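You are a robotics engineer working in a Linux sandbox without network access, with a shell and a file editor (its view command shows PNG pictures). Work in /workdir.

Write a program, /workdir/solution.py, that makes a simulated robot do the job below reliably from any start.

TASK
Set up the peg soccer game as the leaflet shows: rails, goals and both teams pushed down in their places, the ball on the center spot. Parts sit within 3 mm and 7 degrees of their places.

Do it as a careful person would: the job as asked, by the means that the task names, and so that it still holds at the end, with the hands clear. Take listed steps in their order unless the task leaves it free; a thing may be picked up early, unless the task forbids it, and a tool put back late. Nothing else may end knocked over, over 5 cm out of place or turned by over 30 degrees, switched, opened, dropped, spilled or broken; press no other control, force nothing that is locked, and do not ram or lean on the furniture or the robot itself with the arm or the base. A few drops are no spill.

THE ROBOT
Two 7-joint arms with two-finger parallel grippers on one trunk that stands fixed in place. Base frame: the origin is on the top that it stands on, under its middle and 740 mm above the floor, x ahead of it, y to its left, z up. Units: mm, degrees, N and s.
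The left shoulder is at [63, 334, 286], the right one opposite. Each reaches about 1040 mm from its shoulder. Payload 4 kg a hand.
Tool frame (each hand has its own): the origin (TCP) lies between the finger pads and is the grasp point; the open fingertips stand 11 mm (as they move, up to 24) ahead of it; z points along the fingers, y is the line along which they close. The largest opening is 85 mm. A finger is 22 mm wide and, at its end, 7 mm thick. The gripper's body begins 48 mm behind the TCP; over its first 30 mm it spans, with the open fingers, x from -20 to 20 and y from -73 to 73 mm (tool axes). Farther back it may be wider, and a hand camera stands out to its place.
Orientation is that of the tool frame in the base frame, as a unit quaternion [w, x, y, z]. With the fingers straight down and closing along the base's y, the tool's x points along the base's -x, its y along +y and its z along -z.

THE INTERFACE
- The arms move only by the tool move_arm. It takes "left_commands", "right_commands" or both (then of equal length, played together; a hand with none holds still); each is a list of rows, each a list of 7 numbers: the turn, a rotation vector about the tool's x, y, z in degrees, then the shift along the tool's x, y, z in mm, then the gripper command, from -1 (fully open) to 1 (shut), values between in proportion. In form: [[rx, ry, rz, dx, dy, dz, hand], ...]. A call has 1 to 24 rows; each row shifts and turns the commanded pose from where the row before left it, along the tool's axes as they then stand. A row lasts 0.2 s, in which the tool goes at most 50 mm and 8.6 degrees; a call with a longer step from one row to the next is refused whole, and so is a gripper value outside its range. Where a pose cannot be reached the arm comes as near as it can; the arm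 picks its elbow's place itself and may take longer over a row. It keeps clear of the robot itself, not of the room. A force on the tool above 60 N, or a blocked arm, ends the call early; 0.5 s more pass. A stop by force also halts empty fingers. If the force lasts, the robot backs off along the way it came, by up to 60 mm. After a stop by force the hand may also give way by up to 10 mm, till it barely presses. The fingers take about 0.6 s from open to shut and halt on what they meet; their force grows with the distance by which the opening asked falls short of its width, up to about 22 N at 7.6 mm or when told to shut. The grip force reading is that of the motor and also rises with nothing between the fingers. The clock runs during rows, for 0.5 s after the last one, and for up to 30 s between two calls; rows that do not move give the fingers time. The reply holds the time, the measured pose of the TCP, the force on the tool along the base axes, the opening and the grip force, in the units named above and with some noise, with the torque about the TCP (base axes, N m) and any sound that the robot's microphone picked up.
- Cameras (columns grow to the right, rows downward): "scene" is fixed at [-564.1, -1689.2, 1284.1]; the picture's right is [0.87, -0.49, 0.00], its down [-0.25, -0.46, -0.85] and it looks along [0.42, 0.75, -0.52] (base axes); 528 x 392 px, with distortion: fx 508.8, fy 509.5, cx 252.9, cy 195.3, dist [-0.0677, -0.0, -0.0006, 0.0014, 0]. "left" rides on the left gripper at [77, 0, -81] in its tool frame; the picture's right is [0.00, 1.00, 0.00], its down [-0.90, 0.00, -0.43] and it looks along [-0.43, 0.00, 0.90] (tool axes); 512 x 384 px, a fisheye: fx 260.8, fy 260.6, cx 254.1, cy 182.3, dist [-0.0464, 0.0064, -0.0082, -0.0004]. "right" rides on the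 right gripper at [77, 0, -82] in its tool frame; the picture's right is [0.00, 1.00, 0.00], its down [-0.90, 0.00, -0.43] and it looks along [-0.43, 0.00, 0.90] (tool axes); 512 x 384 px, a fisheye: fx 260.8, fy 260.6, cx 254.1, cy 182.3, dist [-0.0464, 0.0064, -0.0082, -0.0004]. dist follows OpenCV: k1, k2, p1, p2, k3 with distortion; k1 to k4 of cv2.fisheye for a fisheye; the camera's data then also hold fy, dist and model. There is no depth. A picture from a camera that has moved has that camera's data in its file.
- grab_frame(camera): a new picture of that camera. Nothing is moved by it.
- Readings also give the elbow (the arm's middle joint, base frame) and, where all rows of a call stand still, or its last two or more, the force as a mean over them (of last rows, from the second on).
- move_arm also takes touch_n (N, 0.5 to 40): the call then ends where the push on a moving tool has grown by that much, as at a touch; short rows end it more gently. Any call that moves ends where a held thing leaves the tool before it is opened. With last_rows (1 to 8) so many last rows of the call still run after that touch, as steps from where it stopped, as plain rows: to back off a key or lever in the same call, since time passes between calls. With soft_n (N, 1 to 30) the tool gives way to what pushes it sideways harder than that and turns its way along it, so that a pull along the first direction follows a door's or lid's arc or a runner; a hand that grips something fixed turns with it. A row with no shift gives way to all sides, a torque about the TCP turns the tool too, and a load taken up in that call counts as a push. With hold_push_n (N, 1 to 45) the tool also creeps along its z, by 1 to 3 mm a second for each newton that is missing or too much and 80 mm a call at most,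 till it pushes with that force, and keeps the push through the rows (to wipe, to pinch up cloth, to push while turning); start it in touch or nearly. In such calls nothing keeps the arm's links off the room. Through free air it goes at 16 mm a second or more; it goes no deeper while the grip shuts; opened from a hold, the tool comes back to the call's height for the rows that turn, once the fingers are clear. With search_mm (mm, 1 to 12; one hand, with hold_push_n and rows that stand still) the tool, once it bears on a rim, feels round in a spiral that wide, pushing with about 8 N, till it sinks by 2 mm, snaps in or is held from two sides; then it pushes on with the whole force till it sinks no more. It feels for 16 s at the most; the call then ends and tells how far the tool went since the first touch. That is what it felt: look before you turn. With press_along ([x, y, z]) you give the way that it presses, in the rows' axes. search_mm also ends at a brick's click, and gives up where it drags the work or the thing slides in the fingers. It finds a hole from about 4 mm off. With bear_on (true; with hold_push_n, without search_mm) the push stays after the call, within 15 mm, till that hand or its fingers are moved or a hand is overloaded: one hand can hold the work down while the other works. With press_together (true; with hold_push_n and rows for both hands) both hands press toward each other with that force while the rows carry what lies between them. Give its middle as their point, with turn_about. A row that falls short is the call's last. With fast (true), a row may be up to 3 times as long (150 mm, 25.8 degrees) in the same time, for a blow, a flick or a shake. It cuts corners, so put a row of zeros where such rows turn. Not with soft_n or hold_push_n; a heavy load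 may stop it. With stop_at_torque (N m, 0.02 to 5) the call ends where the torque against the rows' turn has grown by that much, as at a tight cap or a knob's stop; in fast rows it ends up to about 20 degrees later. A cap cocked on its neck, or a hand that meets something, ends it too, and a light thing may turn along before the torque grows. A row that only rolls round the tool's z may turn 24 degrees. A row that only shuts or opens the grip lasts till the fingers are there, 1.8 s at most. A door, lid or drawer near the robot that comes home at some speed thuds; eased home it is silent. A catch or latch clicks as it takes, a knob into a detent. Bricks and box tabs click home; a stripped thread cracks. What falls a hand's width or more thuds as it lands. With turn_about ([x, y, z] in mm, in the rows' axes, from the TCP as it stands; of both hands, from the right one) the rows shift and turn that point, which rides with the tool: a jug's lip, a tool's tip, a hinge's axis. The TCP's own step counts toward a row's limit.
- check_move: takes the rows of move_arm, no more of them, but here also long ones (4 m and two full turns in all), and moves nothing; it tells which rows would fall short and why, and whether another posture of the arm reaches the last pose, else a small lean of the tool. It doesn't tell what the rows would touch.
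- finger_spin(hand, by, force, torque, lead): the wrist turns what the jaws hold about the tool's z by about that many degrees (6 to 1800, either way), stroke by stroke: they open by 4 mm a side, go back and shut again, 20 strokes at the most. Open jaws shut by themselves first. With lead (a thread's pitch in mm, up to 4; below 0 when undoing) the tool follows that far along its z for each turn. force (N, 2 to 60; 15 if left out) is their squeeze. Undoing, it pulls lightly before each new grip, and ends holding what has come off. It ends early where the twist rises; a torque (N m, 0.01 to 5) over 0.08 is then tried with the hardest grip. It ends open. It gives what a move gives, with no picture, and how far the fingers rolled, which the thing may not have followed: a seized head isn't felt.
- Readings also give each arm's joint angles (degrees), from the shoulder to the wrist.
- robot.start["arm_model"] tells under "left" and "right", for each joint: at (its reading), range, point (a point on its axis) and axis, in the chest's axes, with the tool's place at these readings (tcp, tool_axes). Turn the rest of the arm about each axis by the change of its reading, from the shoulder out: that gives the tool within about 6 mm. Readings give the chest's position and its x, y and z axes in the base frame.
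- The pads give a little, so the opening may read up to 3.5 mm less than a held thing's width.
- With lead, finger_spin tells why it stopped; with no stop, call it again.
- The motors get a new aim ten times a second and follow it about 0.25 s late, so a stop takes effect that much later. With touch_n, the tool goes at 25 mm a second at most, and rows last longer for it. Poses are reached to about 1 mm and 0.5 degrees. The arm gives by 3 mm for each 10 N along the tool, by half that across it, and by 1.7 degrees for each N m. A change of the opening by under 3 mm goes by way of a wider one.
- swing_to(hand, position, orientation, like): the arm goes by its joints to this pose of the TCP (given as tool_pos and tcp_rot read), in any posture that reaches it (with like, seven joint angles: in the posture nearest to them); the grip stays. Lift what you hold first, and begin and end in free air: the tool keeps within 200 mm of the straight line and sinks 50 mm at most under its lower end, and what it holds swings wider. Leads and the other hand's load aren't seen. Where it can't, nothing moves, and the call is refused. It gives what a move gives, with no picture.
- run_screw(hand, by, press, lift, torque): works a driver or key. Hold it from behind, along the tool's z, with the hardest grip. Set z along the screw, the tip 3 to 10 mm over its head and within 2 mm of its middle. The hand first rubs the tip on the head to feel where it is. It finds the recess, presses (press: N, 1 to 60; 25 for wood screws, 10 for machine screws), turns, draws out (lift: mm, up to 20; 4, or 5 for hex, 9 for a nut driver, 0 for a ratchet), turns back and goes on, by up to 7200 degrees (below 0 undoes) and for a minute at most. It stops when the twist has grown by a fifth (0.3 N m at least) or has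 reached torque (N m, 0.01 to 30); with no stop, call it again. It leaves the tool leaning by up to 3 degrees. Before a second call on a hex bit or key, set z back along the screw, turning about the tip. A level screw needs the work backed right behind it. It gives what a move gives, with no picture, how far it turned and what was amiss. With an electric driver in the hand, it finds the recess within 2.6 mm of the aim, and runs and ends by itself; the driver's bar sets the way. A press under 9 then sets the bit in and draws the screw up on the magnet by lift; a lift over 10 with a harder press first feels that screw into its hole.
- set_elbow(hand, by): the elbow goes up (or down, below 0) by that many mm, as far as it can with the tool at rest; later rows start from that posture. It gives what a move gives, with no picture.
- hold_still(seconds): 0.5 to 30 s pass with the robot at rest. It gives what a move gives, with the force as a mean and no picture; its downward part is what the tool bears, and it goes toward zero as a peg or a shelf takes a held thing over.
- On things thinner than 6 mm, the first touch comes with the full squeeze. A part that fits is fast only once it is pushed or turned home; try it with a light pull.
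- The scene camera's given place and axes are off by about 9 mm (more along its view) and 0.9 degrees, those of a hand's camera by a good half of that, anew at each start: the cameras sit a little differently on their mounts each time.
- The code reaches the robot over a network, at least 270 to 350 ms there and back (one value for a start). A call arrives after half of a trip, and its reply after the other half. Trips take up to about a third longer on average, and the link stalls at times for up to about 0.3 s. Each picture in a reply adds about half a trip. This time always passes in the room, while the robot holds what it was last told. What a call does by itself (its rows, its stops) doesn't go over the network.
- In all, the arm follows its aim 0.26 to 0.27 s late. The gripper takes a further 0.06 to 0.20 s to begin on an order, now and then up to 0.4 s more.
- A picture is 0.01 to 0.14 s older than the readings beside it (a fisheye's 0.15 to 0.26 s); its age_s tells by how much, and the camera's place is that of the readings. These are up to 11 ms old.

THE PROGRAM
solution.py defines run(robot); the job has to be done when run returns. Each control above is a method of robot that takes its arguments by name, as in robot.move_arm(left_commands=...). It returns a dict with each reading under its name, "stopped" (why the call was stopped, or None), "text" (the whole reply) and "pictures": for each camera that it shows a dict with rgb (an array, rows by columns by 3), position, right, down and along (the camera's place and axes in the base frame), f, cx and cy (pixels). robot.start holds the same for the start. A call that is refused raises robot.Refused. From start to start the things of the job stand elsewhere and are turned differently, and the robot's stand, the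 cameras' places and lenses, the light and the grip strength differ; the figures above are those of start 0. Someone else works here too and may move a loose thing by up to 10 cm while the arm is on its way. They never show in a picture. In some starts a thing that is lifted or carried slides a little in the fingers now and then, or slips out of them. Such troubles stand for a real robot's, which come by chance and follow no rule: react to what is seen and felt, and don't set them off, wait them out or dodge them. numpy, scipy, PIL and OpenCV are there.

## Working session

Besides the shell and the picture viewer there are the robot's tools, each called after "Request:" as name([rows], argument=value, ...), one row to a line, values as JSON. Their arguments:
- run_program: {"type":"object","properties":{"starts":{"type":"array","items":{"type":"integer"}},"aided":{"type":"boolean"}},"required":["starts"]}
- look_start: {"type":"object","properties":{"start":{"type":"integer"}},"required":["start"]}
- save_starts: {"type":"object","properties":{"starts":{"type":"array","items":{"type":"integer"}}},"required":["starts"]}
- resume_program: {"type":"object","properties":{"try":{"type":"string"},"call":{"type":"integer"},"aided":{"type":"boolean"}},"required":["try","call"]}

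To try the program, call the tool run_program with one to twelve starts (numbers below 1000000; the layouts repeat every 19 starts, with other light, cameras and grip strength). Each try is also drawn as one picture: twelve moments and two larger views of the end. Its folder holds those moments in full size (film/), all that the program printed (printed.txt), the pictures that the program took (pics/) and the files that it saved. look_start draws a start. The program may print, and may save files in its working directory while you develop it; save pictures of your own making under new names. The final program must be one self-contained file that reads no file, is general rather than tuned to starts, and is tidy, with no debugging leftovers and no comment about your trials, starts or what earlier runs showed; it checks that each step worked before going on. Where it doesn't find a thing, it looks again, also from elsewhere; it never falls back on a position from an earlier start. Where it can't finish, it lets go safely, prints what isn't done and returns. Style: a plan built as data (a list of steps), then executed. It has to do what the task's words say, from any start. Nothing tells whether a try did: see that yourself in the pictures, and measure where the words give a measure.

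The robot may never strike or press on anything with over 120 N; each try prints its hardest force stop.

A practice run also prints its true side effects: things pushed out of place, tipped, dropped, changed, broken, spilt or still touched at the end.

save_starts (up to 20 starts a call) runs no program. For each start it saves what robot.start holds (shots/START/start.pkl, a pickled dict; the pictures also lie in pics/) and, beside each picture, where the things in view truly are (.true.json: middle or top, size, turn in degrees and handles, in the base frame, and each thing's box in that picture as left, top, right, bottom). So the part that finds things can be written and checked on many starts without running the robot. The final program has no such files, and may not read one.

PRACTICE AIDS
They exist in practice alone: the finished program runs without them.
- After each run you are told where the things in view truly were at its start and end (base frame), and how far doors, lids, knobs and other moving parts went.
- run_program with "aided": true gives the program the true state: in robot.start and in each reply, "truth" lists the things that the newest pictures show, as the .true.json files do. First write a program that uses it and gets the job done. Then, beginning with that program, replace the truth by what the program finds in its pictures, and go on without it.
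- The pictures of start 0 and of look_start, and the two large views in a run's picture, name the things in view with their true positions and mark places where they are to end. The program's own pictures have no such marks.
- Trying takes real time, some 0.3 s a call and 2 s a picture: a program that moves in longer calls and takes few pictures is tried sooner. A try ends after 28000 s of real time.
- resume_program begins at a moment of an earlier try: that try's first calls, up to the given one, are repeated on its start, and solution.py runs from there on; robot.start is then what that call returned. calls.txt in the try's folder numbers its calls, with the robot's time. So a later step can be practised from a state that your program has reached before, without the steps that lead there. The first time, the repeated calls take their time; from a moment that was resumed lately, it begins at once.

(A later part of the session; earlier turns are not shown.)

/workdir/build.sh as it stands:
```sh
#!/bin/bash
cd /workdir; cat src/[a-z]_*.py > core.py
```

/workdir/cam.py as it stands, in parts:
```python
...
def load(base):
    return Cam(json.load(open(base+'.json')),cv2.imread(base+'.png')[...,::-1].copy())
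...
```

View /workdir/start0/pics/000_scene.png

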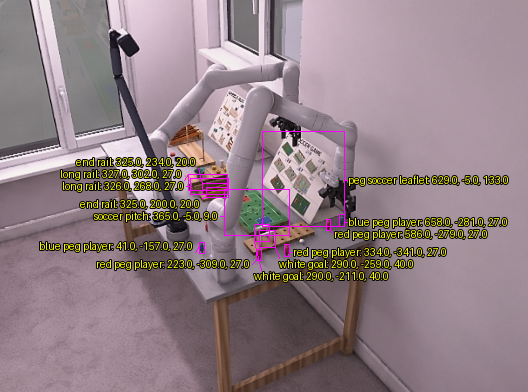

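```bash
cd /workdir; ./build.sh; cat cam.py mont.py; ls runs v | head -80; cat shots/0/pics/*left*.true.json | head -c 1500
```

```text
import numpy as np, cv2, json
class Cam:
    def __init__(s,d,rgb=None):
        s.rgb=d.get('rgb') if rgb is None else rgb
        s.p=np.array(d['position'],float)
        R=np.stack([d['right'],d['down'],d['along']],1).astype(float)
        u,_,vt=np.linalg.svd(R); s.R=u@vt
        s.f=np.array([d['f'],d.get('fy',d['f'])]); s.c=np.array([d['cx'],d['cy']]); s.k=np.array(d['dist'],float); s.fish=d['model']=='fisheye'
    def project(s,P):
        q=(np.asarray(P,float)-s.p)@s.R
        if s.fish:
            r=np.hypot(q[...,0],q[...,1])+1e-9; th=np.arctan2(r,q[...,2]); t2=th*th; k=s.k
            d=th*(1+t2*(k[0]+t2*(k[1]+t2*(k[2]+t2*k[3]))))
            d=np.where(th>1.35,9,d)
            return q[...,:2]*(d/r)[...,None]*s.f+s.c
        x=q[...,0]/q[...,2];y=q[...,1]/q[...,2];r2=x*x+y*y;k=s.k
        g=1+k[0]*r2+k[1]*r2**2+k[4]*r2**3
        return np.stack([x*g+2*k[2]*x*y+k[3]*(r2+2*x*x),y*g+k[2]*(r2+2*y*y)+2*k[3]*x*y],-1)*s.f+s.c
    def rays(s,uv):
        m=(np.asarray(uv,float)-s.c)/s.f; d=np.linalg.norm(m,axis=-1)+1e-12; th=d.copy(); k=s.k
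        for _ in range(8):
            t2=th*th; th=d/(1+t2*(k[0]+t2*(k[1]+t2*(k[2]+t2*k[3]))))
        return np.concatenate([m*(np.sin(th)/d)[...,None],np.cos(th)[...,None]],-1)@s.R.T
    def on_z(s,uv,z):
        r=s.rays(uv); return s.p+r*((z-s.p[2])/r[...,2])[...,None]
    def ortho(s,o,u,v,nu,nv):
        P=np.array(o)+np.arange(nu)[None,:,None]*np.array(u)+np.arange(nv)[:,None,None]*np.array(v)
        uv=s.project(P).astype(np.float32)
        return cv2.remap(s.rgb,uv[...,0],uv[...,1],cv2.INTER_CUBIC)
def load(base):
    return Cam(json.load(open(base+'.json')),cv2.imread(base+'.png')[...,::-1].copy())
def save(p,im): cv2.imwrite(p,np.ascontiguousarray(im[...,::-1]) if im.ndim==3 else im)
import cv2,numpy as np,sys
def mont(paths,out,cols=3,scale=1):
    ims=[cv2.imread(p) for p in paths]
    h=max(i.shape[0] for i in ims); w=max(i.shape[1] for i in ims)
    rows=(len(ims)+cols-1)//cols
    M=np.zeros((rows*h,cols*w,3),np.uint8)
    for k,i in enumerate(ims):
        r,c=divmod(k,cols); M[r*h:r*h+i.shape[0],c*w:c*w+i.shape[1]]=i
    if scale!=1: M=cv2.resize(M,None,fx=scale,fy=scale,interpolation=cv2.INTER_CUBIC)
    cv2.imwrite(out,M)
if __name__=='__main__':
    mont(sys.argv[4:],sys.argv[1],int(sys.argv[2]),float(sys.argv[3]))
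runs:
002_start2
003_start0
004_start0
005_start0
006_start0
007_start0
008_start0

v:
m1.png
m2.png
{"time_s": 0.0, "things": [{"name": "long rail", "centre": [326.0, 268.0, 27.0], "size": [300.0, 6.0, 43.0], "yaw": -1.0, "tilt": 0, "foot_top_z": [5.0, 48.0], "box": [352, -80, 493, 110]}, {"name": "end rail", "centre": [325.0, 200.0, 20.0], "size": [200.0, 6.0, 32.0], "yaw": -1.0, "tilt": 0, "foot_top_z": [4.0, 36.0], "box": [347, -63, 438, 66]}, {"name": "white goal", "centre": [290.0, -259.0, 40.0], "size": [10.0, 68.0, 72.0], "yaw": -90.0, "tilt": 0, "foot_top_z": [4.0, 76.0], "box": [64, -50, 134, 20]}, {"name": "red peg player", "centre": [334.0, -341.0, 27.0], "size": [18.0, 18.0, 54.0], "yaw": -130.0, "tilt": 0, "foot_top_z": [0.0, 54.0], "box": [54, 8, 84, 35]}, {"name": "red peg player", "centre": [586.0, -279.0, 27.0], "size": [18.0, 18.0, 54.0], "yaw": 138.0, "tilt": 0, "foot_top_z": [0.0, 54.0], "box": [96, 143, 113, 159]}, {"name": "red peg player", "centre": [223.0, -309.0, 27.0], "size": [18.0, 18.0, 54.0], "yaw": -10.0, "tilt": 0, "foot_top_z": [0.0, 54.0], "box": [68, -47, 103, -17]}, {"name": "long rail", "centre": [327.0, 302.0, 27.0], "size": [300.0, 6.0, 43.0], "yaw": -1.0, "tilt": 0, "foot_top_z": [5.0, 48.0], "box": [362, -77, 504, 115]}, {"name": "end rail", "centre": [325.0, 234.0, 20.0], "size": [200.0, 6.0, 32.0], "yaw": -1.0, "tilt": 0, "foot_top_z": [4.0, 36.0], "box": [360, -59, 456, 72]}, {"name": "white goal", "centre": [290.0, -211.0, 40.0], "size": [10.0, 68.0, 72.0], "yaw": -90.0, "tilt": 0, "foot_top_z": [4.0, 76.0], "box": [90, -57, 156,
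```

Request:
run_program(starts=[0], aided=true)

```text
start 0: the program ran to its end; ended at 131 s after 60 calls; force stops 0; side effects: none; picture: runs/009_start0/film.png
truly, at the start (base frame, mm): long rail middle [326.0, 268.0, 27.0], turned -1.0 degrees; end rail middle [325.0, 200.0, 20.0], turned -1.0 degrees; white goal middle [290.0, -259.0, 40.0], turned -90.0 degrees; red peg player middle [334.0, -341.0, 27.0], turned -130.0 degrees; red peg player middle [586.0, -279.0, 27.0], turned 138.0 degrees; red peg player middle [223.0, -309.0, 27.0], turned -10.0 degrees; long rail middle [327.0, 302.0, 27.0], turned -1.0 degrees; end rail middle [325.0, 234.0, 20.0], turned -1.0 degrees; white goal middle [290.0, -211.0, 40.0], turned -90.0 degrees; blue peg player middle [168.0, 62.0, 27.0], turned 178.0 degrees; blue peg player middle [41.0, -157.0, 27.0], turned 93.0 degrees; blue peg player middle [220.0, -48.0, 27.0], turned -56.0 degrees; blue peg player middle [658.0, -281.0, 27.0], turned 82.0 degrees; white wooden ball middle [432.0, -306.0, 10.0], turned 159.0 degrees; peg soccer leaflet middle [629.0, -5.0, 133.0], turned -90.0 degrees; soccer pitch middle [365.0, -5.0, 9.0], turned -90.0 degrees
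truly, at the end (base frame, mm): long rail middle [326.0, 268.0, 27.0], turned -1.0 degrees; end rail middle [325.0, 200.0, 20.0], turned -1.0 degrees; white goal middle [290.0, -259.0, 40.0], turned -90.0 degrees; red peg player middle [334.0, -341.0, 27.0], turned -130.0 degrees; red peg player middle [586.0, -279.0, 27.0], turned 138.0 degrees; red peg player middle [122.0, -38.0, 27.0], turned -147.0 degrees; red peg player middle [223.0, -309.0, 27.0], turned -10.0 degrees; long rail middle [327.0, 302.0, 27.0], turned -1.0 degrees; end rail middle [325.0, 234.0, 20.0], turned -1.0 degrees; white goal middle [290.0, -211.0, 40.0], turned -90.0 degrees; blue peg player middle [168.0, 62.0, 27.0], turned 178.0 degrees; blue peg player middle [41.0, -157.0, 27.0], turned 93.0 degrees; blue peg player middle [220.0, -48.0, 27.0], turned -56.0 degrees; blue peg player middle [658.0, -281.0, 27.0], turned 82.0 degrees; white wooden ball middle [432.0, -306.0, 10.0], turned 159.0 degrees; team stand middle [365.0, -235.0, 8.0], turned -90.0 degrees
coarse 0.4412878399163905 [376.   8.   0.] 0.0
left 0.9999995836069887 [365.5   -1.13   0.  ] 0.371708015773986 0.9519230769230769
left [363.36  -3.58   0.  ] -0.25107317041624244 0.9519230769230769 [-2.35 -3.98  3.17] [-0.46 -0.68  0.36]
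left [364.9   -5.39   0.  ] -0.040845346233362514 0.9519230769230769 [-5.   -3.85  3.95] [-0.62 -0.51  0.19]
left [365.04  -5.24   0.  ] -0.12255564734449531 0.9567307692307693 [-5.02 -3.61  4.03] [-0.61 -0.52  0.27]
left [364.96  -5.29   0.  ] -0.07763908650968544 0.9519230769230769 [-4.87 -3.53  3.99] [-0.58 -0.53  0.21]
right 0.9953905159318951 [355.71  -0.89   0.  ] -0.44551022469583057 0.9302884615384616
right [364.14  -5.76   0.  ] 0.2145550050733059 0.9254807692307693 [-6.73  5.76  8.71] [-0.07  0.55 -0.43]
right [365.07  -5.36   0.  ] -0.02351333565492477 0.9230769230769231 [-5.59  6.18  9.35] [-0.1   0.38 -0.25]
right [365.05  -5.36   0.  ] 0.04353909107956636 0.9230769230769231 [-5.63  6.15  9.27] [-0.11  0.4  -0.31]
right [365.02  -5.34   0.  ] -0.020277575158883236 0.9278846153846154 [-5.62  6.13  9.3 ] [-0.1   0.38 -0.25]
```

Request:
run_program(starts=[1,2,4,5,6,7,8,9], aided=true)

```text
start 1: the program ran to its end; ended at 132 s after 60 calls; force stops 0; side effects: none; picture: runs/010_start1/film.png
truly, at the start (base frame, mm): long rail middle [350.0, 255.0, 27.0], turned 6.0 degrees; end rail middle [357.0, 187.0, 20.0], turned 6.0 degrees; white goal middle [290.0, -259.0, 40.0], turned -90.0 degrees; red peg player middle [333.0, -384.0, 27.0], turned -58.0 degrees; red peg player middle [231.0, -335.0, 27.0], turned 134.0 degrees; red peg player middle [381.0, -339.0, 27.0], turned -152.0 degrees; red peg player middle [574.0, -299.0, 27.0], turned -32.0 degrees; long rail middle [347.0, 289.0, 27.0], turned 6.0 degrees; end rail middle [354.0, 221.0, 20.0], turned 6.0 degrees; white goal middle [290.0, -211.0, 40.0], turned -90.0 degrees; blue peg player middle [443.0, -321.0, 9.0], turned 1.0 degrees; blue peg player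 middle [153.0, -170.0, 27.0], turned -131.0 degrees; blue peg player middle [288.0, -355.0, 27.0], turned -114.0 degrees; blue peg player middle [159.0, -49.0, 27.0], turned -5.0 degrees; white wooden ball middle [221.0, -133.0, 10.0], turned 140.0 degrees; peg soccer leaflet middle [629.0, -5.0, 133.0], turned -90.0 degrees
truly, at the end (base frame, mm): long rail middle [350.0, 255.0, 27.0], turned 6.0 degrees; end rail middle [357.0, 187.0, 20.0], turned 6.0 degrees; white goal middle [290.0, -259.0, 40.0], turned -90.0 degrees; red peg player middle [333.0, -384.0, 27.0], turned -58.0 degrees; red peg player middle [231.0, -335.0, 27.0], turned 134.0 degrees; red peg player middle [381.0, -339.0, 27.0], turned -152.0 degrees; red peg player middle [574.0, -299.0, 27.0], turned -32.0 degrees; long rail middle [347.0, 289.0, 27.0], turned 6.0 degrees; end rail middle [354.0, 221.0, 20.0], turned 6.0 degrees; white goal middle [290.0, -211.0, 40.0], turned -90.0 degrees; blue peg player middle [443.0, -321.0, 9.0], turned 1.0 degrees; blue peg player middle [153.0, -170.0, 27.0], turned -131.0 degrees; blue peg player middle [288.0, -355.0, 27.0], turned -114.0 degrees; blue peg player middle [159.0, -49.0, 27.0], turned -5.0 degrees; white wooden ball middle [221.0, -133.0, 10.0], turned 140.0 degrees; team stand middle [365.0, -235.0, 8.0], turned -90.0 degrees
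coarse 0.6589243445597904 [368.   0.   0.] 0.0
left 0.9999995836069887 [370.18  -7.18   0.  ] 0.2728403020402181 0.9350961538461539
left [363.18  -3.46   0.  ] -0.06304703551998586 0.9350961538461539 [ 3.86 -2.58 -9.03] [-0.28  0.2   0.51]
left [364.52  -4.91   0.  ] 0.1886751495511683 0.9350961538461539 [ 1.58 -2.32 -8.26] [-0.39  0.36  0.33]
left [364.63  -4.99   0.  ] 0.26094113908111644 0.9278846153846154 [ 1.27 -2.18 -8.28] [-0.36  0.41  0.28]
left [364.66  -4.99   0.  ] 0.2302655469496792 0.9254807692307693 [ 1.24 -2.18 -8.26] [-0.36  0.41  0.31]
right 0.9835976614079006 [357.08  -6.79   0.  ] -0.2244464949059818 0.9206730769230769
right [364.35  -6.93   0.  ] 0.32389715459636537 0.9182692307692307 [-1.26  0.59 13.95] [ 0.    0.26 -0.46]
right [364.8   -4.98   0.  ] 0.2623503446355455 0.9158653846153846 [ 0.94  0.17 14.06] [-0.11  0.21 -0.41]
right [364.73  -4.89   0.  ] 0.12558756926956052 0.9134615384615384 [ 1.    0.19 14.02] [-0.09  0.17 -0.28]
right [364.73  -4.92   0.  ] 0.10582336110140371 0.9134615384615384 [ 1.06  0.25 14.05] [-0.08  0.16 -0.27]

start 2: the program ran to its end; ended at 133 s after 60 calls; force stops 0; side effects: none; picture: runs/010_start2/film.png
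truly, at the start (base frame, mm): long rail middle [291.0, 275.0, 27.0], turned -5.0 degrees; end rail middle [286.0, 207.0, 20.0], turned -5.0 degrees; white goal middle [290.0, -259.0, 40.0], turned -90.0 degrees; red peg player middle [360.0, -368.0, 27.0], turned 94.0 degrees; red peg player middle [433.0, -311.0, 27.0], turned -116.0 degrees; red peg player middle [196.0, 32.0, 27.0], turned 175.0 degrees; red peg player middle [456.0, -166.0, 20.0], turned -100.0 degrees; long rail middle [294.0, 309.0, 27.0], turned -5.0 degrees; end rail middle [289.0, 241.0, 20.0], turned -5.0 degrees; white goal middle [290.0, -211.0, 40.0], turned -90.0 degrees; blue peg player middle [146.0, -270.0, 27.0], turned -146.0 degrees; blue peg player middle [294.0, -330.0, 27.0], turned 28.0 degrees; blue peg player middle [506.0, -348.0, 27.0], turned -102.0 degrees; blue peg player middle [175.0, -231.0, 27.0], turned -62.0 degrees; white wooden ball middle [413.0, -239.0, 26.0], turned 63.0 degrees; soccer pitch middle [365.0, -5.0, 9.0], turned -90.0 degrees
truly, at the end (base frame, mm): long rail middle [291.0, 275.0, 27.0], turned -5.0 degrees; end rail middle [286.0, 207.0, 20.0], turned -5.0 degrees; white goal middle [290.0, -259.0, 40.0], turned -90.0 degrees; red peg player middle [360.0, -368.0, 27.0], turned 94.0 degrees; red peg player middle [433.0, -311.0, 27.0], turned -116.0 degrees; red peg player middle [196.0, 32.0, 27.0], turned 175.0 degrees; red peg player middle [456.0, -166.0, 20.0], turned -100.0 degrees; long rail middle [294.0, 309.0, 27.0], turned -5.0 degrees; end rail middle [289.0, 241.0, 20.0], turned -5.0 degrees; white goal middle [290.0, -211.0, 40.0], turned -90.0 degrees; blue peg player middle [146.0, -270.0, 27.0], turned -146.0 degrees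; blue peg player middle [294.0, -330.0, 27.0], turned 28.0 degrees; blue peg player middle [506.0, -348.0, 27.0], turned -102.0 degrees; blue peg player middle [175.0, -231.0, 27.0], turned -62.0 degrees; white wooden ball middle [413.0, -239.0, 26.0], turned 63.0 degrees; team stand middle [365.0, -235.0, 8.0], turned -90.0 degrees
coarse 0.4940632699241101 [376.   0.   0.] 0.0
left 0.9998754716255296 [374.74  -6.03   0.  ] 0.11624885044001713 0.9278846153846154
left [363.77  -3.5    0.  ] -0.45427349332822137 0.9254807692307693 [  4.4   -3.71 -12.67] [ 0.09 -0.68  0.3 ]
left [364.55  -4.88   0.  ] -0.23933071212499157 0.9254807692307693 [  2.45  -3.63 -12.32] [ 0.02 -0.55  0.15]
left [364.7   -4.85   0.  ] -0.36946519153359986 0.9302884615384616 [  2.23  -3.48 -12.2 ] [ 0.04 -0.56  0.29]
left [364.72  -4.88   0.  ] -0.37342463855318153 0.9230769230769231 [  2.16  -3.49 -12.14] [ 0.05 -0.55  0.3 ]
right 0.9985158812831826 [358.68   0.55   0.  ] -0.33675333745623737 0.9278846153846154
right [363.97  -5.08   0.  ] 0.10742669461010247 0.9326923076923077 [-8.24  0.26  5.4 ] [ 0.13  0.82 -0.1 ]
right [364.78  -4.94   0.  ] -0.011743143612134037 0.9230769230769231 [-7.61  0.6   5.97] [ 0.08  0.72 -0.01]
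right [364.72  -4.79   0.  ] -0.17376216956022378 0.9230769230769231 [-7.46  0.6   5.87] [0.11 0.67 0.15]
right [364.77  -4.8    0.  ] -0.08993439163727916 0.9206730769230769 [-7.45  0.6   5.87] [0.1  0.7  0.07]

start 4: the program ran to its end; ended at 105 s after 50 calls; force stops 0; side effects: none; picture: runs/010_start4/film.png
truly, at the start (base frame, mm): long rail middle [315.0, 273.0, 27.0], turned 5.0 degrees; end rail middle [322.0, 206.0, 20.0], turned 5.0 degrees; white goal middle [290.0, -259.0, 40.0], turned -90.0 degrees; red peg player middle [244.0, -324.0, 27.0], turned 3.0 degrees; red peg player middle [284.0, -312.0, 27.0], turned -112.0 degrees; red peg player middle [621.0, -282.0, 27.0], turned -56.0 degrees; red peg player middle [179.0, -127.0, 27.0], turned 77.0 degrees; long rail middle [312.0, 307.0, 27.0], turned 5.0 degrees; end rail middle [319.0, 240.0, 20.0], turned 5.0 degrees; white goal middle [290.0, -211.0, 40.0], turned -90.0 degrees; blue peg player middle [364.0, -259.0, 32.0], turned 62.0 degrees; blue peg player middle [340.0, -357.0, 27.0], turned 67.0 degrees; blue peg player middle [106.0, -140.0, 27.0], turned 11.0 degrees; blue peg player middle [103.0, -186.0, 27.0], turned -57.0 degrees; white wooden ball middle [185.0, -300.0, 10.0], turned -135.0 degrees; peg soccer leaflet middle [629.0, -5.0, 133.0], turned -90.0 degrees
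truly, at the end (base frame, mm): long rail middle [315.0, 273.0, 27.0], turned 5.0 degrees; end rail middle [322.0, 206.0, 20.0], turned 5.0 degrees; white goal middle [290.0, -259.0, 40.0], turned -90.0 degrees; red peg player middle [244.0, -324.0, 27.0], turned 3.0 degrees; red peg player middle [284.0, -312.0, 27.0], turned -112.0 degrees; red peg player middle [621.0, -282.0, 27.0], turned -56.0 degrees; red peg player middle [179.0, -127.0, 27.0], turned 77.0 degrees; long rail middle [312.0, 307.0, 27.0], turned 5.0 degrees; end rail middle [319.0, 240.0, 20.0], turned 5.0 degrees; white goal middle [290.0, -211.0, 40.0], turned -90.0 degrees; blue peg player middle [364.0, -259.0, 32.0], turned 62.0 degrees; blue peg player middle [340.0, -357.0, 27.0], turned 67.0 degrees; blue peg player middle [106.0, -140.0, 27.0], turned 11.0 degrees; blue peg player middle [103.0, -186.0, 27.0], turned -57.0 degrees; white wooden ball middle [185.0, -300.0, 10.0], turned -135.0 degrees; team stand middle [365.0, -235.0, 8.0], turned -90.0 degrees
coarse 0.4924838307877662 [368. -16.   0.] 0.0
right 0.9999995836069887 [359.39  -9.79   0.  ] -0.2058301748294812 0.8894230769230769
right [365.69  -6.44   0.  ] -0.0334814417476284 0.8870192307692307 [ 2.48  2.75 -1.28] [-0.57  0.05 -0.2 ]
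right [364.87  -4.97   0.  ] 0.16929469929332444 0.8894230769230769 [ 3.25  1.72 -2.01] [-0.64  0.2  -0.33]
right [364.84  -4.87   0.  ] 0.035029682314154695 0.8894230769230769 [ 3.36  1.78 -1.99] [-0.61  0.15 -0.2 ]
right [364.83  -4.85   0.  ] 0.04570844245556181 0.8894230769230769 [ 3.28  1.84 -1.98] [-0.59  0.17 -0.2 ]
left 0.9999995836069887 [362.07  -7.71   0.  ] 0.1169950668410028 0.9423076923076923
left [364.11  -2.34   0.  ] -0.08048643602524808 0.9495192307692307 [ 3.5  -1.23  1.48] [0.22 0.55 0.44]
left [364.62  -4.89   0.  ] 0.009780101577942646 0.9543269230769231 [ 0.67 -1.74  1.56] [0.09 0.61 0.37]
left [364.89  -4.86   0.  ] -0.10339635836279641 0.9519230769230769 [ 0.22 -1.48  1.73] [0.12 0.64 0.5 ]
left [364.93  -4.85   0.  ] -0.15697709966883777 0.9495192307692307 [ 0.16 -1.52  1.77] [0.11 0.64 0.55]
the left hand finds no clear way
the left hand finds no clear way
the left hand finds no clear way
the left hand finds no clear way
the left hand finds no clear way
the left hand finds no clear way
trouble (0, -320) no hand gets a view of the spot
the left hand finds no clear way
the left hand finds no clear way
the left hand finds no clear way
the left hand finds no clear way
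the left hand finds no clear way
the left hand finds no clear way
trouble (170, -310) no hand gets a view of the spot

start 5: the program ran to its end; ended at 130 s after 59 calls; force stops 0; side effects: none; picture: runs/010_start5/film.png
truly, at the start (base frame, mm): long rail middle [339.0, 267.0, 27.0], turned -1.0 degrees; end rail middle [337.0, 199.0, 20.0], turned -1.0 degrees; white goal middle [290.0, -259.0, 40.0], turned -90.0 degrees; red peg player middle [456.0, -383.0, 27.0], turned -170.0 degrees; red peg player middle [515.0, -320.0, 9.0], turned -180.0 degrees; red peg player middle [499.0, -169.0, 27.0], turned -35.0 degrees; red peg player middle [317.0, -320.0, 27.0], turned 41.0 degrees; long rail middle [339.0, 301.0, 27.0], turned -1.0 degrees; end rail middle [338.0, 233.0, 20.0], turned -1.0 degrees; white goal middle [290.0, -211.0, 40.0], turned -90.0 degrees; blue peg player middle [371.0, -355.0, 27.0], turned -146.0 degrees; blue peg player middle [196.0, -7.0, 27.0], turned -163.0 degrees; blue peg player middle [473.0, -327.0, 27.0], turned -104.0 degrees; blue peg player middle [494.0, -3.0, 27.0], turned 57.0 degrees; white wooden ball middle [243.0, -99.0, 10.0], turned 30.0 degrees; peg soccer leaflet middle [629.0, -5.0, 133.0], turned -90.0 degrees
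truly, at the end (base frame, mm): long rail middle [339.0, 267.0, 27.0], turned -1.0 degrees; end rail middle [337.0, 199.0, 20.0], turned -1.0 degrees; white goal middle [290.0, -259.0, 40.0], turned -90.0 degrees; red peg player middle [456.0, -383.0, 27.0], turned -170.0 degrees; red peg player middle [515.0, -320.0, 9.0], turned -180.0 degrees; red peg player middle [499.0, -169.0, 27.0], turned -35.0 degrees; red peg player middle [317.0, -320.0, 27.0], turned 41.0 degrees; long rail middle [339.0, 301.0, 27.0], turned -1.0 degrees; end rail middle [338.0, 233.0, 20.0], turned -1.0 degrees; white goal middle [290.0, -211.0, 40.0], turned -90.0 degrees; blue peg player middle [371.0, -355.0, 27.0], turned -146.0 degrees; blue peg player middle [196.0, -7.0, 27.0], turned -163.0 degrees; blue peg player middle [473.0, -327.0, 27.0], turned -104.0 degrees; blue peg player middle [494.0, -3.0, 27.0], turned 57.0 degrees; white wooden ball middle [243.0, -99.0, 10.0], turned 30.0 degrees; team stand middle [365.0, -235.0, 8.0], turned -90.0 degrees
coarse 0.2534907804408544 [360. -16.   0.] 0.0
right 0.9739675656170913 [360.    -8.23   0.  ] -0.2578855913927627 0.9471153846153846
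right [365.65  -5.93   0.  ] 0.24967649989923726 0.9471153846153846 [ 2.09 -1.44 11.05] [ 0.09 -0.44 -0.76]
right [365.06  -4.9    0.  ] 0.3407727810934468 0.9495192307692307 [ 2.77 -2.16 10.58] [ 0.06 -0.38 -0.82]
right [365.11  -4.72   0.  ] 0.14808828568574794 0.9543269230769231 [ 3.11 -2.18 10.43] [ 0.06 -0.46 -0.62]
right [365.09  -4.75   0.  ] 0.0755324430359694 0.9519230769230769 [ 3.14 -2.15 10.47] [ 0.07 -0.48 -0.57]
left 0.9994257000130667 [361.02  -9.07   0.  ] 0.10203139900250026 0.8677884615384616
left [365.41  -4.8    0.  ] 0.2193779790468928 0.8798076923076923 [ 2.58  2.79 -3.39] [ 0.16  0.03 -0.07]
left [365.08  -4.89   0.  ] 0.15872144801398652 0.8774038461538461 [ 2.71  2.56 -3.64] [ 0.16 -0.01 -0.03]
left [365.14  -4.89   0.  ] 0.11401032437526835 0.8774038461538461 [ 2.61  2.55 -3.7 ] [ 0.15 -0.02  0.05]
left [365.11  -4.87   0.  ] 0.14379156248861924 0.8774038461538461 [ 2.61  2.43 -3.7 ] [ 0.12 -0.    0.01]

start 6: the program ran to its end; ended at 124 s after 57 calls; force stops 0; side effects: none; picture: runs/010_start6/film.png
truly, at the start (base frame, mm): long rail middle [385.0, 288.0, 27.0], turned 4.0 degrees; end rail middle [390.0, 220.0, 20.0], turned 4.0 degrees; white goal middle [290.0, -259.0, 40.0], turned -90.0 degrees; red peg player middle [499.0, 66.0, 27.0], turned 97.0 degrees; red peg player middle [223.0, -28.0, 27.0], turned 155.0 degrees; red peg player middle [237.0, -328.0, 27.0], turned -109.0 degrees; red peg player middle [444.0, -345.0, 27.0], turned 154.0 degrees; long rail middle [382.0, 321.0, 27.0], turned 4.0 degrees; end rail middle [387.0, 254.0, 20.0], turned 4.0 degrees; white goal middle [290.0, -211.0, 40.0], turned -90.0 degrees; blue peg player middle [449.0, -166.0, 19.0], turned -156.0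 degrees; blue peg player middle [291.0, -321.0, 27.0], turned -80.0 degrees; blue peg player middle [184.0, -128.0, 27.0], turned 7.0 degrees; blue peg player middle [435.0, -385.0, 27.0], turned 174.0 degrees; white wooden ball middle [494.0, -176.0, 10.0], turned 174.0 degrees; team stand middle [365.0, -235.0, 8.0], turned -90.0 degrees
truly, at the end (base frame, mm): long rail middle [385.0, 288.0, 27.0], turned 4.0 degrees; end rail middle [390.0, 220.0, 20.0], turned 4.0 degrees; white goal middle [290.0, -259.0, 40.0], turned -90.0 degrees; red peg player middle [499.0, 66.0, 27.0], turned 97.0 degrees; red peg player middle [223.0, -28.0, 27.0], turned 155.0 degrees; red peg player middle [237.0, -328.0, 27.0], turned -109.0 degrees; red peg player middle [444.0, -345.0, 27.0], turned 154.0 degrees; long rail middle [382.0, 321.0, 27.0], turned 4.0 degrees; end rail middle [387.0, 254.0, 20.0], turned 4.0 degrees; white goal middle [290.0, -211.0, 40.0], turned -90.0 degrees; blue peg player middle [449.0, -166.0, 19.0], turned -156.0 degrees; blue peg player middle [291.0, -321.0, 27.0], turned -80.0 degrees; blue peg player middle [184.0, -128.0, 27.0], turned 7.0 degrees; blue peg player middle [435.0, -385.0, 27.0], turned 174.0 degrees; white wooden ball middle [494.0, -176.0, 10.0], turned 174.0 degrees; team stand middle [365.0, -235.0, 8.0], turned -90.0 degrees
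coarse 0.8001923896897007 [360.  -8.   0.] 0.0
right 0.9999995836069887 [366.01 -10.26   0.  ] 0.4149113204760837 0.8846153846153846
right [363.22  -5.58   0.  ] 0.574773405240446 0.9086538461538461 [ 1.58  2.79 -6.91] [ 0.16 -0.29 -0.35]
right [364.9   -5.28   0.  ] 0.23799820662772114 0.9014423076923077 [ 3.05  3.57 -5.91] [ 0.09 -0.52 -0.11]
right [364.93  -5.2    0.  ] 0.21615908018718893 0.8918269230769231 [ 3.17  3.53 -6.04] [ 0.08 -0.53 -0.1 ]
right [364.99  -5.21   0.  ] 0.3057444575090925 0.8894230769230769 [ 3.23  3.44 -6.08] [ 0.06 -0.52 -0.19]
left 0.9981249419736191 [364.33  -5.12   0.  ] -0.5878761476742039 0.9086538461538461
left [364.17  -2.61   0.  ] 0.0616025817014993 0.9254807692307693 [-0.2  -0.77 -0.15] [ 0.49  0.43 -0.48]
left [365.14  -5.03   0.  ] 0.1422909072029821 0.9110576923076923 [-3.04 -1.15  0.2 ] [ 0.32  0.5  -0.56]
left [365.    -5.18   0.  ] 0.33531842911995147 0.9110576923076923 [-2.96 -1.29  0.11] [ 0.32  0.53 -0.75]
left [365.03  -5.18   0.  ] 0.28224039003038165 0.9110576923076923 [-2.95 -1.3   0.15] [ 0.32  0.51 -0.71]

start 7: the program ran to its end; ended at 106 s after 50 calls; force stops 0; side effects: none; picture: runs/010_start7/film.png
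truly, at the start (base frame, mm): long rail middle [353.0, 272.0, 27.0], turned -4.0 degrees; end rail middle [348.0, 204.0, 20.0], turned -4.0 degrees; white goal middle [290.0, -259.0, 40.0], turned -90.0 degrees; red peg player middle [283.0, -345.0, 27.0], turned 156.0 degrees; red peg player middle [180.0, -38.0, 27.0], turned -68.0 degrees; red peg player middle [409.0, -352.0, 27.0], turned -73.0 degrees; red peg player middle [140.0, -94.0, 27.0], turned -27.0 degrees; long rail middle [355.0, 306.0, 27.0], turned -4.0 degrees; end rail middle [350.0, 238.0, 20.0], turned -4.0 degrees; white goal middle [290.0, -211.0, 40.0], turned -90.0 degrees; blue peg player middle [490.0, -211.0, 32.0], turned -90.0 degrees; blue peg player middle [526.0, -325.0, 27.0], turned 31.0 degrees; blue peg player middle [476.0, -361.0, 27.0], turned -71.0 degrees; blue peg player middle [515.0, -366.0, 27.0], turned -102.0 degrees; white wooden ball middle [293.0, -174.0, 10.0], turned 15.0 degrees; peg soccer leaflet middle [629.0, -5.0, 133.0], turned -90.0 degrees
truly, at the end (base frame, mm): long rail middle [353.0, 272.0, 27.0], turned -4.0 degrees; end rail middle [348.0, 204.0, 20.0], turned -4.0 degrees; white goal middle [290.0, -259.0, 40.0], turned -90.0 degrees; red peg player middle [283.0, -345.0, 27.0], turned 156.0 degrees; red peg player middle [180.0, -38.0, 27.0], turned -68.0 degrees; red peg player middle [409.0, -352.0, 27.0], turned -73.0 degrees; red peg player middle [140.0, -94.0, 27.0], turned -27.0 degrees; long rail middle [355.0, 306.0, 27.0], turned -4.0 degrees; end rail middle [350.0, 238.0, 20.0], turned -4.0 degrees; white goal middle [290.0, -211.0, 40.0], turned -90.0 degrees; blue peg player middle [490.0, -211.0, 32.0], turned -90.0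 degrees; blue peg player middle [526.0, -325.0, 27.0], turned 31.0 degrees; blue peg player middle [476.0, -361.0, 27.0], turned -71.0 degrees; blue peg player middle [515.0, -366.0, 27.0], turned -102.0 degrees; white wooden ball middle [293.0, -174.0, 10.0], turned 15.0 degrees; team stand middle [365.0, -235.0, 8.0], turned -90.0 degrees
coarse 0.606593346931565 [368.  -8.   0.] 0.0
right 0.9999995836069887 [363.15  -2.25   0.  ] 0.5603325803947012 0.9254807692307693
right [364.89  -5.68   0.  ] 0.23456964214019124 0.9471153846153846 [-5.71  3.7  -7.33] [-0.39 -0.13  0.33]
right [364.97  -5.04   0.  ] 0.21486115368276135 0.9495192307692307 [-5.03  3.53 -7.43] [-0.43 -0.14  0.36]
right [364.87  -5.08   0.  ] 0.2470853791135877 0.9471153846153846 [-5.3   3.55 -7.47] [-0.42 -0.1   0.34]
right [364.84  -5.03   0.  ] 0.19317229768734154 0.9447115384615384 [-5.34  3.61 -7.42] [-0.39 -0.11  0.39]
left 0.9999400125422948 [359.23  -8.96   0.  ] -0.0807525837241639 0.9663461538461539
left [364.18  -4.57   0.  ] 0.20593995375818464 0.9615384615384616 [2.53 0.74 7.37] [-0.04  0.35 -0.23]
left [364.84  -4.86   0.  ] 0.21839015287314947 0.9615384615384616 [1.98 0.92 7.82] [-0.09  0.39 -0.25]
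left [364.83  -4.88   0.  ] 0.26465688370404994 0.9615384615384616 [1.96 1.   7.78] [-0.07  0.4  -0.29]
left [364.82  -4.92   0.  ] 0.24203723532309956 0.9615384615384616 [2.08 0.98 7.8 ] [-0.07  0.37 -0.29]
the left hand finds no clear way
the left hand finds no clear way
the left hand finds no clear way
the left hand finds no clear way
the left hand finds no clear way
the left hand finds no clear way
trouble (0, -320) no hand gets a view of the spot
the left hand finds no clear way
the left hand finds no clear way
the left hand finds no clear way
the left hand finds no clear way
the left hand finds no clear way
the left hand finds no clear way
trouble (170, -310) no hand gets a view of the spot

start 8: the program ran to its end; ended at 131 s after 60 calls; force stops 0; side effects: none; picture: runs/010_start8/film.png
truly, at the start (base frame, mm): long rail middle [349.0, 248.0, 27.0], turned -1.0 degrees; end rail middle [348.0, 180.0, 20.0], turned -1.0 degrees; white goal middle [290.0, -259.0, 40.0], turned -90.0 degrees; red peg player middle [203.0, -362.0, 27.0], turned -130.0 degrees; red peg player middle [99.0, -220.0, 27.0], turned 72.0 degrees; red peg player middle [377.0, -180.0, 27.0], turned 71.0 degrees; red peg player middle [553.0, -314.0, 27.0], turned 17.0 degrees; long rail middle [350.0, 282.0, 27.0], turned -1.0 degrees; end rail middle [349.0, 214.0, 20.0], turned -1.0 degrees; white goal middle [290.0, -211.0, 40.0], turned -90.0 degrees; blue peg player middle [276.0, -343.0, 27.0], turned -56.0 degrees; blue peg player middle [445.0, -181.0, 27.0], turned -105.0 degrees; blue peg player middle [103.0, -73.0, 27.0], turned -151.0 degrees; blue peg player middle [344.0, -366.0, 27.0], turned 81.0 degrees; white wooden ball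 middle [377.0, -295.0, 10.0], turned 94.0 degrees; soccer pitch middle [365.0, -5.0, 9.0], turned -90.0 degrees
truly, at the end (base frame, mm): long rail middle [349.0, 248.0, 27.0], turned -1.0 degrees; end rail middle [348.0, 180.0, 20.0], turned -1.0 degrees; white goal middle [290.0, -259.0, 40.0], turned -90.0 degrees; red peg player middle [203.0, -362.0, 27.0], turned -130.0 degrees; red peg player middle [99.0, -220.0, 27.0], turned 72.0 degrees; red peg player middle [377.0, -180.0, 27.0], turned 71.0 degrees; red peg player middle [553.0, -314.0, 27.0], turned 17.0 degrees; long rail middle [350.0, 282.0, 27.0], turned -1.0 degrees; end rail middle [349.0, 214.0, 20.0], turned -1.0 degrees; white goal middle [290.0, -211.0, 40.0], turned -90.0 degrees; blue peg player middle [276.0, -343.0, 27.0], turned -56.0 degrees; blue peg player middle [445.0, -181.0, 27.0], turned -105.0 degrees; blue peg player middle [103.0, -73.0, 27.0], turned -151.0 degrees; blue peg player middle [344.0, -366.0, 27.0], turned 81.0 degrees; white wooden ball middle [377.0, -295.0, 10.0], turned 94.0 degrees; team stand middle [365.0, -235.0, 8.0], turned -90.0 degrees
coarse 0.5981531277508804 [360.   0.   0.] 0.0
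left 0.9999995836069887 [365.48  -2.34   0.  ] 0.17030460363964903 0.9423076923076923
left [364.53  -3.99   0.  ] 0.3007775435024828 0.9447115384615384 [-3.29  0.13 -6.71] [-0.04 -0.06 -0.24]
left [364.83  -5.23   0.  ] 0.1899994458512304 0.9447115384615384 [-4.44 -0.32 -6.55] [-0.14 -0.1  -0.19]
left [364.76  -5.27   0.  ] 0.34798792787344107 0.9423076923076923 [-4.35 -0.25 -6.54] [-0.11 -0.08 -0.34]
left [364.74  -5.25   0.  ] 0.3189235155764685 0.9423076923076923 [-4.27 -0.16 -6.52] [-0.1  -0.1  -0.33]
right 0.9971017568883762 [358.94  -8.91   0.  ] -0.40700910352471814 0.9254807692307693
right [364.16  -5.16   0.  ] 0.14780109866901495 0.9230769230769231 [3.39 3.21 3.45] [-0.56 -0.11 -0.63]
right [364.8   -5.33   0.  ] -0.04442974733875288 0.9254807692307693 [3.81 3.66 3.96] [-0.56 -0.24 -0.49]
right [364.76  -5.29   0.  ] 0.030379763358884634 0.9254807692307693 [3.78 3.58 3.92] [-0.57 -0.21 -0.57]
right [364.76  -5.3    0.  ] -0.014610864038173464 0.9278846153846154 [3.84 3.56 3.99] [-0.57 -0.24 -0.54]

start 9: the program ran to its end; ended at 127 s after 62 calls; force stops 2, the hardest at 60 N; side effects: none; picture: runs/010_start9/film.png
truly, at the start (base frame, mm): long rail middle [284.0, -58.0, 27.0], turned 1.0 degrees; end rail middle [285.0, -126.0, 20.0], turned 1.0 degrees; white goal middle [240.0, -609.0, 40.0], turned -90.0 degrees; red peg player middle [281.0, -692.0, 27.0], turned 50.0 degrees; red peg player middle [241.0, -667.0, 27.0], turned -2.0 degrees; red peg player middle [167.0, -461.0, 27.0], turned 77.0 degrees; red peg player middle [449.0, -334.0, 27.0], turned -114.0 degrees; long rail middle [283.0, -24.0, 27.0], turned 1.0 degrees; end rail middle [284.0, -92.0, 20.0], turned 1.0 degrees; white goal middle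 [240.0, -561.0, 40.0], turned -90.0 degrees; blue peg player middle [549.0, -632.0, 27.0], turned 113.0 degrees; blue peg player middle [98.0, -574.0, 27.0], turned -167.0 degrees; blue peg player middle [56.0, -613.0, 27.0], turned -132.0 degrees; blue peg player middle [140.0, -523.0, 27.0], turned -72.0 degrees; white wooden ball middle [168.0, -405.0, 10.0], turned -165.0 degrees; long spacer middle [420.0, 39.0, 40.0], turned -90.0 degrees
truly, at the end (base frame, mm): long rail middle [284.0, -58.0, 27.0], turned 1.0 degrees; end rail middle [285.0, -126.0, 20.0], turned 1.0 degrees; white goal middle [240.0, -609.0, 40.0], turned -90.0 degrees; red peg player middle [281.0, -692.0, 27.0], turned 50.0 degrees; red peg player middle [241.0, -667.0, 27.0], turned -2.0 degrees; red peg player middle [167.0, -461.0, 27.0], turned 77.0 degrees; red peg player middle [449.0, -334.0, 27.0], turned -114.0 degrees; long rail middle [283.0, -24.0, 27.0], turned 1.0 degrees; end rail middle [284.0, -92.0, 20.0], turned 1.0 degrees; white goal middle [240.0, -561.0, 40.0], turned -90.0 degrees; blue peg player middle [549.0, -632.0, 27.0], turned 113.0 degrees; blue peg player middle [98.0, -574.0, 27.0], turned -167.0 degrees; blue peg player middle [56.0, -613.0, 27.0], turned -132.0 degrees; blue peg player middle [140.0, -523.0, 27.0], turned -72.0 degrees; white wooden ball middle [168.0, -405.0, 10.0], turned -165.0 degrees; team stand middle [315.0, -585.0, 8.0], turned -90.0 degrees
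coarse 0.6868216689203827 [ 320. -352.    0.] 0.0
right 0.9987464421231982 [ 310.72 -355.79    0.  ] 0.45789101650133657 0.9639423076923077
right [ 315.11 -355.13    0.  ] 0.19180031257740318 0.9639423076923077 [-1.11  0.15  4.73] [-0.41  0.15  0.35]
right [ 314.99 -354.86    0.  ] 0.42142149222416414 0.9567307692307693 [-1.23  0.46  4.96] [-0.37  0.26  0.15]
right [ 315.04 -354.98    0.  ] 0.2304371856647573 0.9615384615384616 [-1.01  0.44  4.89] [-0.35  0.16  0.33]
right [ 314.99 -354.94    0.  ] 0.31643477522579383 0.9591346153846154 [-1.07  0.5   4.92] [-0.35  0.2   0.24]
the left arm did not arrive: stopped in row 23 (left hand): the force on the tool passed its limit at 60 N (the readings are from after the stop); the commanded pose is now the measured one
the left arm did not arrive: stopped in row 5 (left hand): the force on the tool passed its limit at 60 N (the readings are from after the stop); the commanded pose is now the measured one
left 0.994605816585917 [ 320.03 -358.05    0.  ] 0.1302044176899987 0.9254807692307693
left [ 313.31 -353.98    0.  ] -0.1076544297690778 0.9278846153846154 [-1.68 -5.64 -4.22] [0.47 0.32 0.54]
left [ 314.97 -354.97    0.  ] 0.3375191208324979 0.9302884615384616 [-2.95 -4.26 -2.78] [0.49 0.64 0.21]
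left [ 314.91 -355.05    0.  ] 0.3559429290979609 0.9278846153846154 [-3.   -4.47 -2.75] [0.46 0.64 0.19]
left [ 314.95 -355.05    0.  ] 0.2692395810405864 0.9326923076923077 [-3.11 -4.42 -2.78] [0.46 0.64 0.29]
```

```bash
cd /workdir; ls runs/009_start0/pics | head -40; python3 mont.py v/m1.png 4 0.75 runs/009_start0/pics/*.png
```

```text
000_left.json
000_left.png
000_right.json
000_right.png
000_scene.json
000_scene.png
008_left.json
008_left.png
012_left.json
012_left.png
016_left.json
016_left.png
020_left.json
020_left.png
024_left.json
024_left.png
033_right.json
033_right.png
037_right.json
037_right.png
041_right.json
041_right.png
045_right.json
045_right.png
049_right.json
049_right.png
052_right.json
052_right.png
056_right.json
056_right.png
066_left.json
066_left.png
075_right.json
075_right.png
078_right.json
078_right.png
```

View /workdir/v/m1.png

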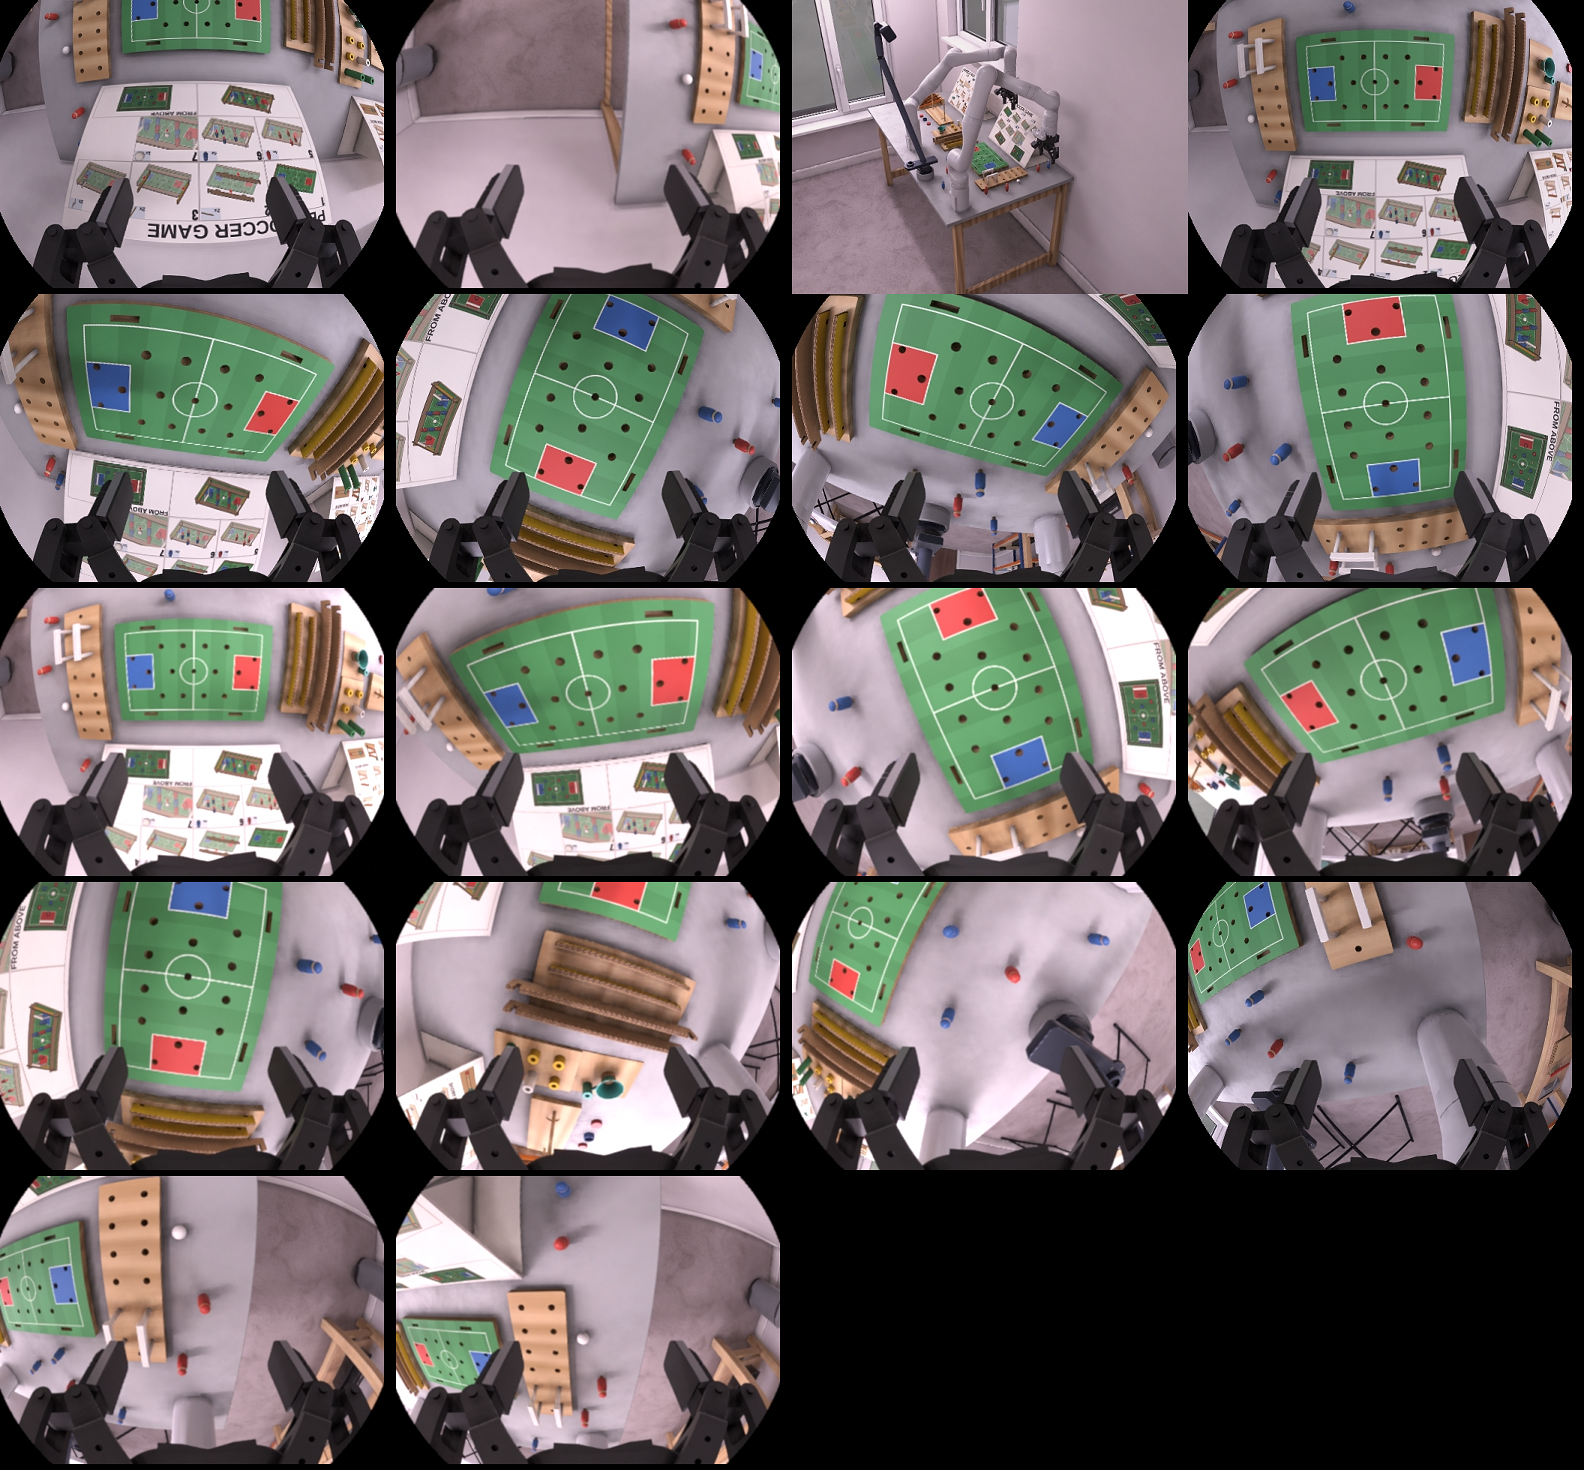

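```bash
cd /workdir; cat > showlog.py <<'E'
import pickle,sys,numpy as np
sys.path.insert(0,'/workdir')
log,extra=pickle.load(open(sys.argv[1]+'/log.pkl','rb'))
a,b=int(sys.argv[2]),int(sys.argv[3])
for i,(n,kw,r) in enumerate(log):
    if not a<=i<b: continue
    h='left' if 'left_commands' in kw else 'right' if 'right_commands' in kw else kw.get('hand',kw.get('camera'))
    if n=='check_move': print(i,n,h,r['text'][:260].replace('\n',' '))
    elif n=='grab_frame': print(i,n,h)
    elif h: print(i,n,h,len(kw.get(h+'_commands',[])),r.get('t'),r[h+'_tool_pos'],r[h+'_joint angles'],r[h+'_elbow'],r[h+'_force'],r[h+'_gripper_width'],(r['stopped'] or '')[:60])
E
python3 showlog.py runs/010_start9 17 34; echo; python3 showlog.py runs/010_start4 38 52
```

```text
17 grab_frame right
18 check_move right every row is in reach
19 move_arm right 14 39.0 [329.2, -381.8, 153.9] [-71.6, 42.0, -84.1, 123.4, 39.7, 61.8, 89.9] [138.5, -594.4, 603.7] [0.7, -0.2, -0.1] 85.1 
20 grab_frame right
21 check_move right every row is in reach
22 move_arm right 13 44.1 [319.4, -535.5, 246.3] [-89.7, 21.7, -66.2, 106.1, 18.8, 69.3, 48.0] [55.1, -479.8, 678.5] [0.4, 0.8, -0.1] 85.1 
23 move_arm right 13 47.5 [248.2, -684.1, 341.3] [-92.1, 16.3, -40.4, 85.1, 10.7, 82.5, -10.9] [48.1, -445.7, 690.1] [-0.7, 0.2, -0.4] 85.1 
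24 check_move left every row is in reach
25 move_arm left 23 55.3 [574.5, 274.7, 334.6] [22.6, 22.6, 29.0, 76.0, -15.9, 75.5, 72.1] [213.3, 272.2, 674.9] [-3.2, -0.6, 1.1] 85.2 stopped in row 23 (left hand): the force on the tool passed 
26 check_move left every row is in reach
27 move_arm left 15 58.0 [575.2, 222.0, 334.3] [27.0, 20.8, 25.2, 78.7, -13.4, 70.0, 74.8] [197.9, 265.8, 677.6] [-2.3, 0.1, 0.8] 85.2 stopped in row 5 (left hand): the force on the tool passed i
28 check_move left every row is in reach
29 move_arm left 13 61.9 [464.8, -104.6, 301.5] [49.7, 30.4, 2.6, 67.9, 1.3, 68.7, 118.1] [201.8, 166.8, 646.9] [0.7, 0.6, 0.4] 85.2 
30 move_arm left 12 65.1 [268.8, -270.9, 284.7] [68.9, 37.7, -10.2, 59.1, 13.6, 71.3, 146.4] [158.1, 91.1, 620.2] [0.2, -0.5, 0.3] 85.2 
31 grab_frame left
32 check_move left every row is in reach
33 move_arm left 10 69.3 [277.5, -336.3, 150.9] [79.9, 52.2, 1.4, 57.1, 18.7, 59.3, 117.8] [124.7, 3.9, 542.4] [-0.2, 1.0, 0.3] 85.2 

38 grab_frame left
39 check_move left every row is in reach
40 move_arm left 14 87.4 [358.2, -38.2, 153.8] [74.2, 37.1, 32.2, 89.3, -13.8, 63.8, -121.8] [139.0, 83.3, 620.0] [-0.1, 0.0, -0.1] 85.2 
41 grab_frame left
42 check_move left every row is in reach
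43 move_arm left 16 93.8 [360.5, 251.3, 205.6] [57.0, 9.5, 48.9, 119.9, -8.7, 54.1, -123.5] [105.9, 271.9, 699.2] [-0.4, -0.2, -0.3] 85.2 
44 grab_frame left
45 check_move left every row is in reach
46 move_arm left 15 99.2 [149.6, 1.5, 205.0] [92.9, 11.8, 21.9, 114.5, -5.4, 54.7, -128.3] [62.5, 239.6, 698.4] [0.2, -0.1, 0.1] 85.2 
47 grab_frame left
48 check_move left every row is in reach
49 move_arm left 12 104.0 [168.0, -247.7, 204.9] [89.0, 43.1, 20.6, 63.1, -14.4, 76.2, -130.2] [70.4, 40.3, 593.3] [0.2, 0.1, -0.1] 85.2 
50 grab_frame left
```

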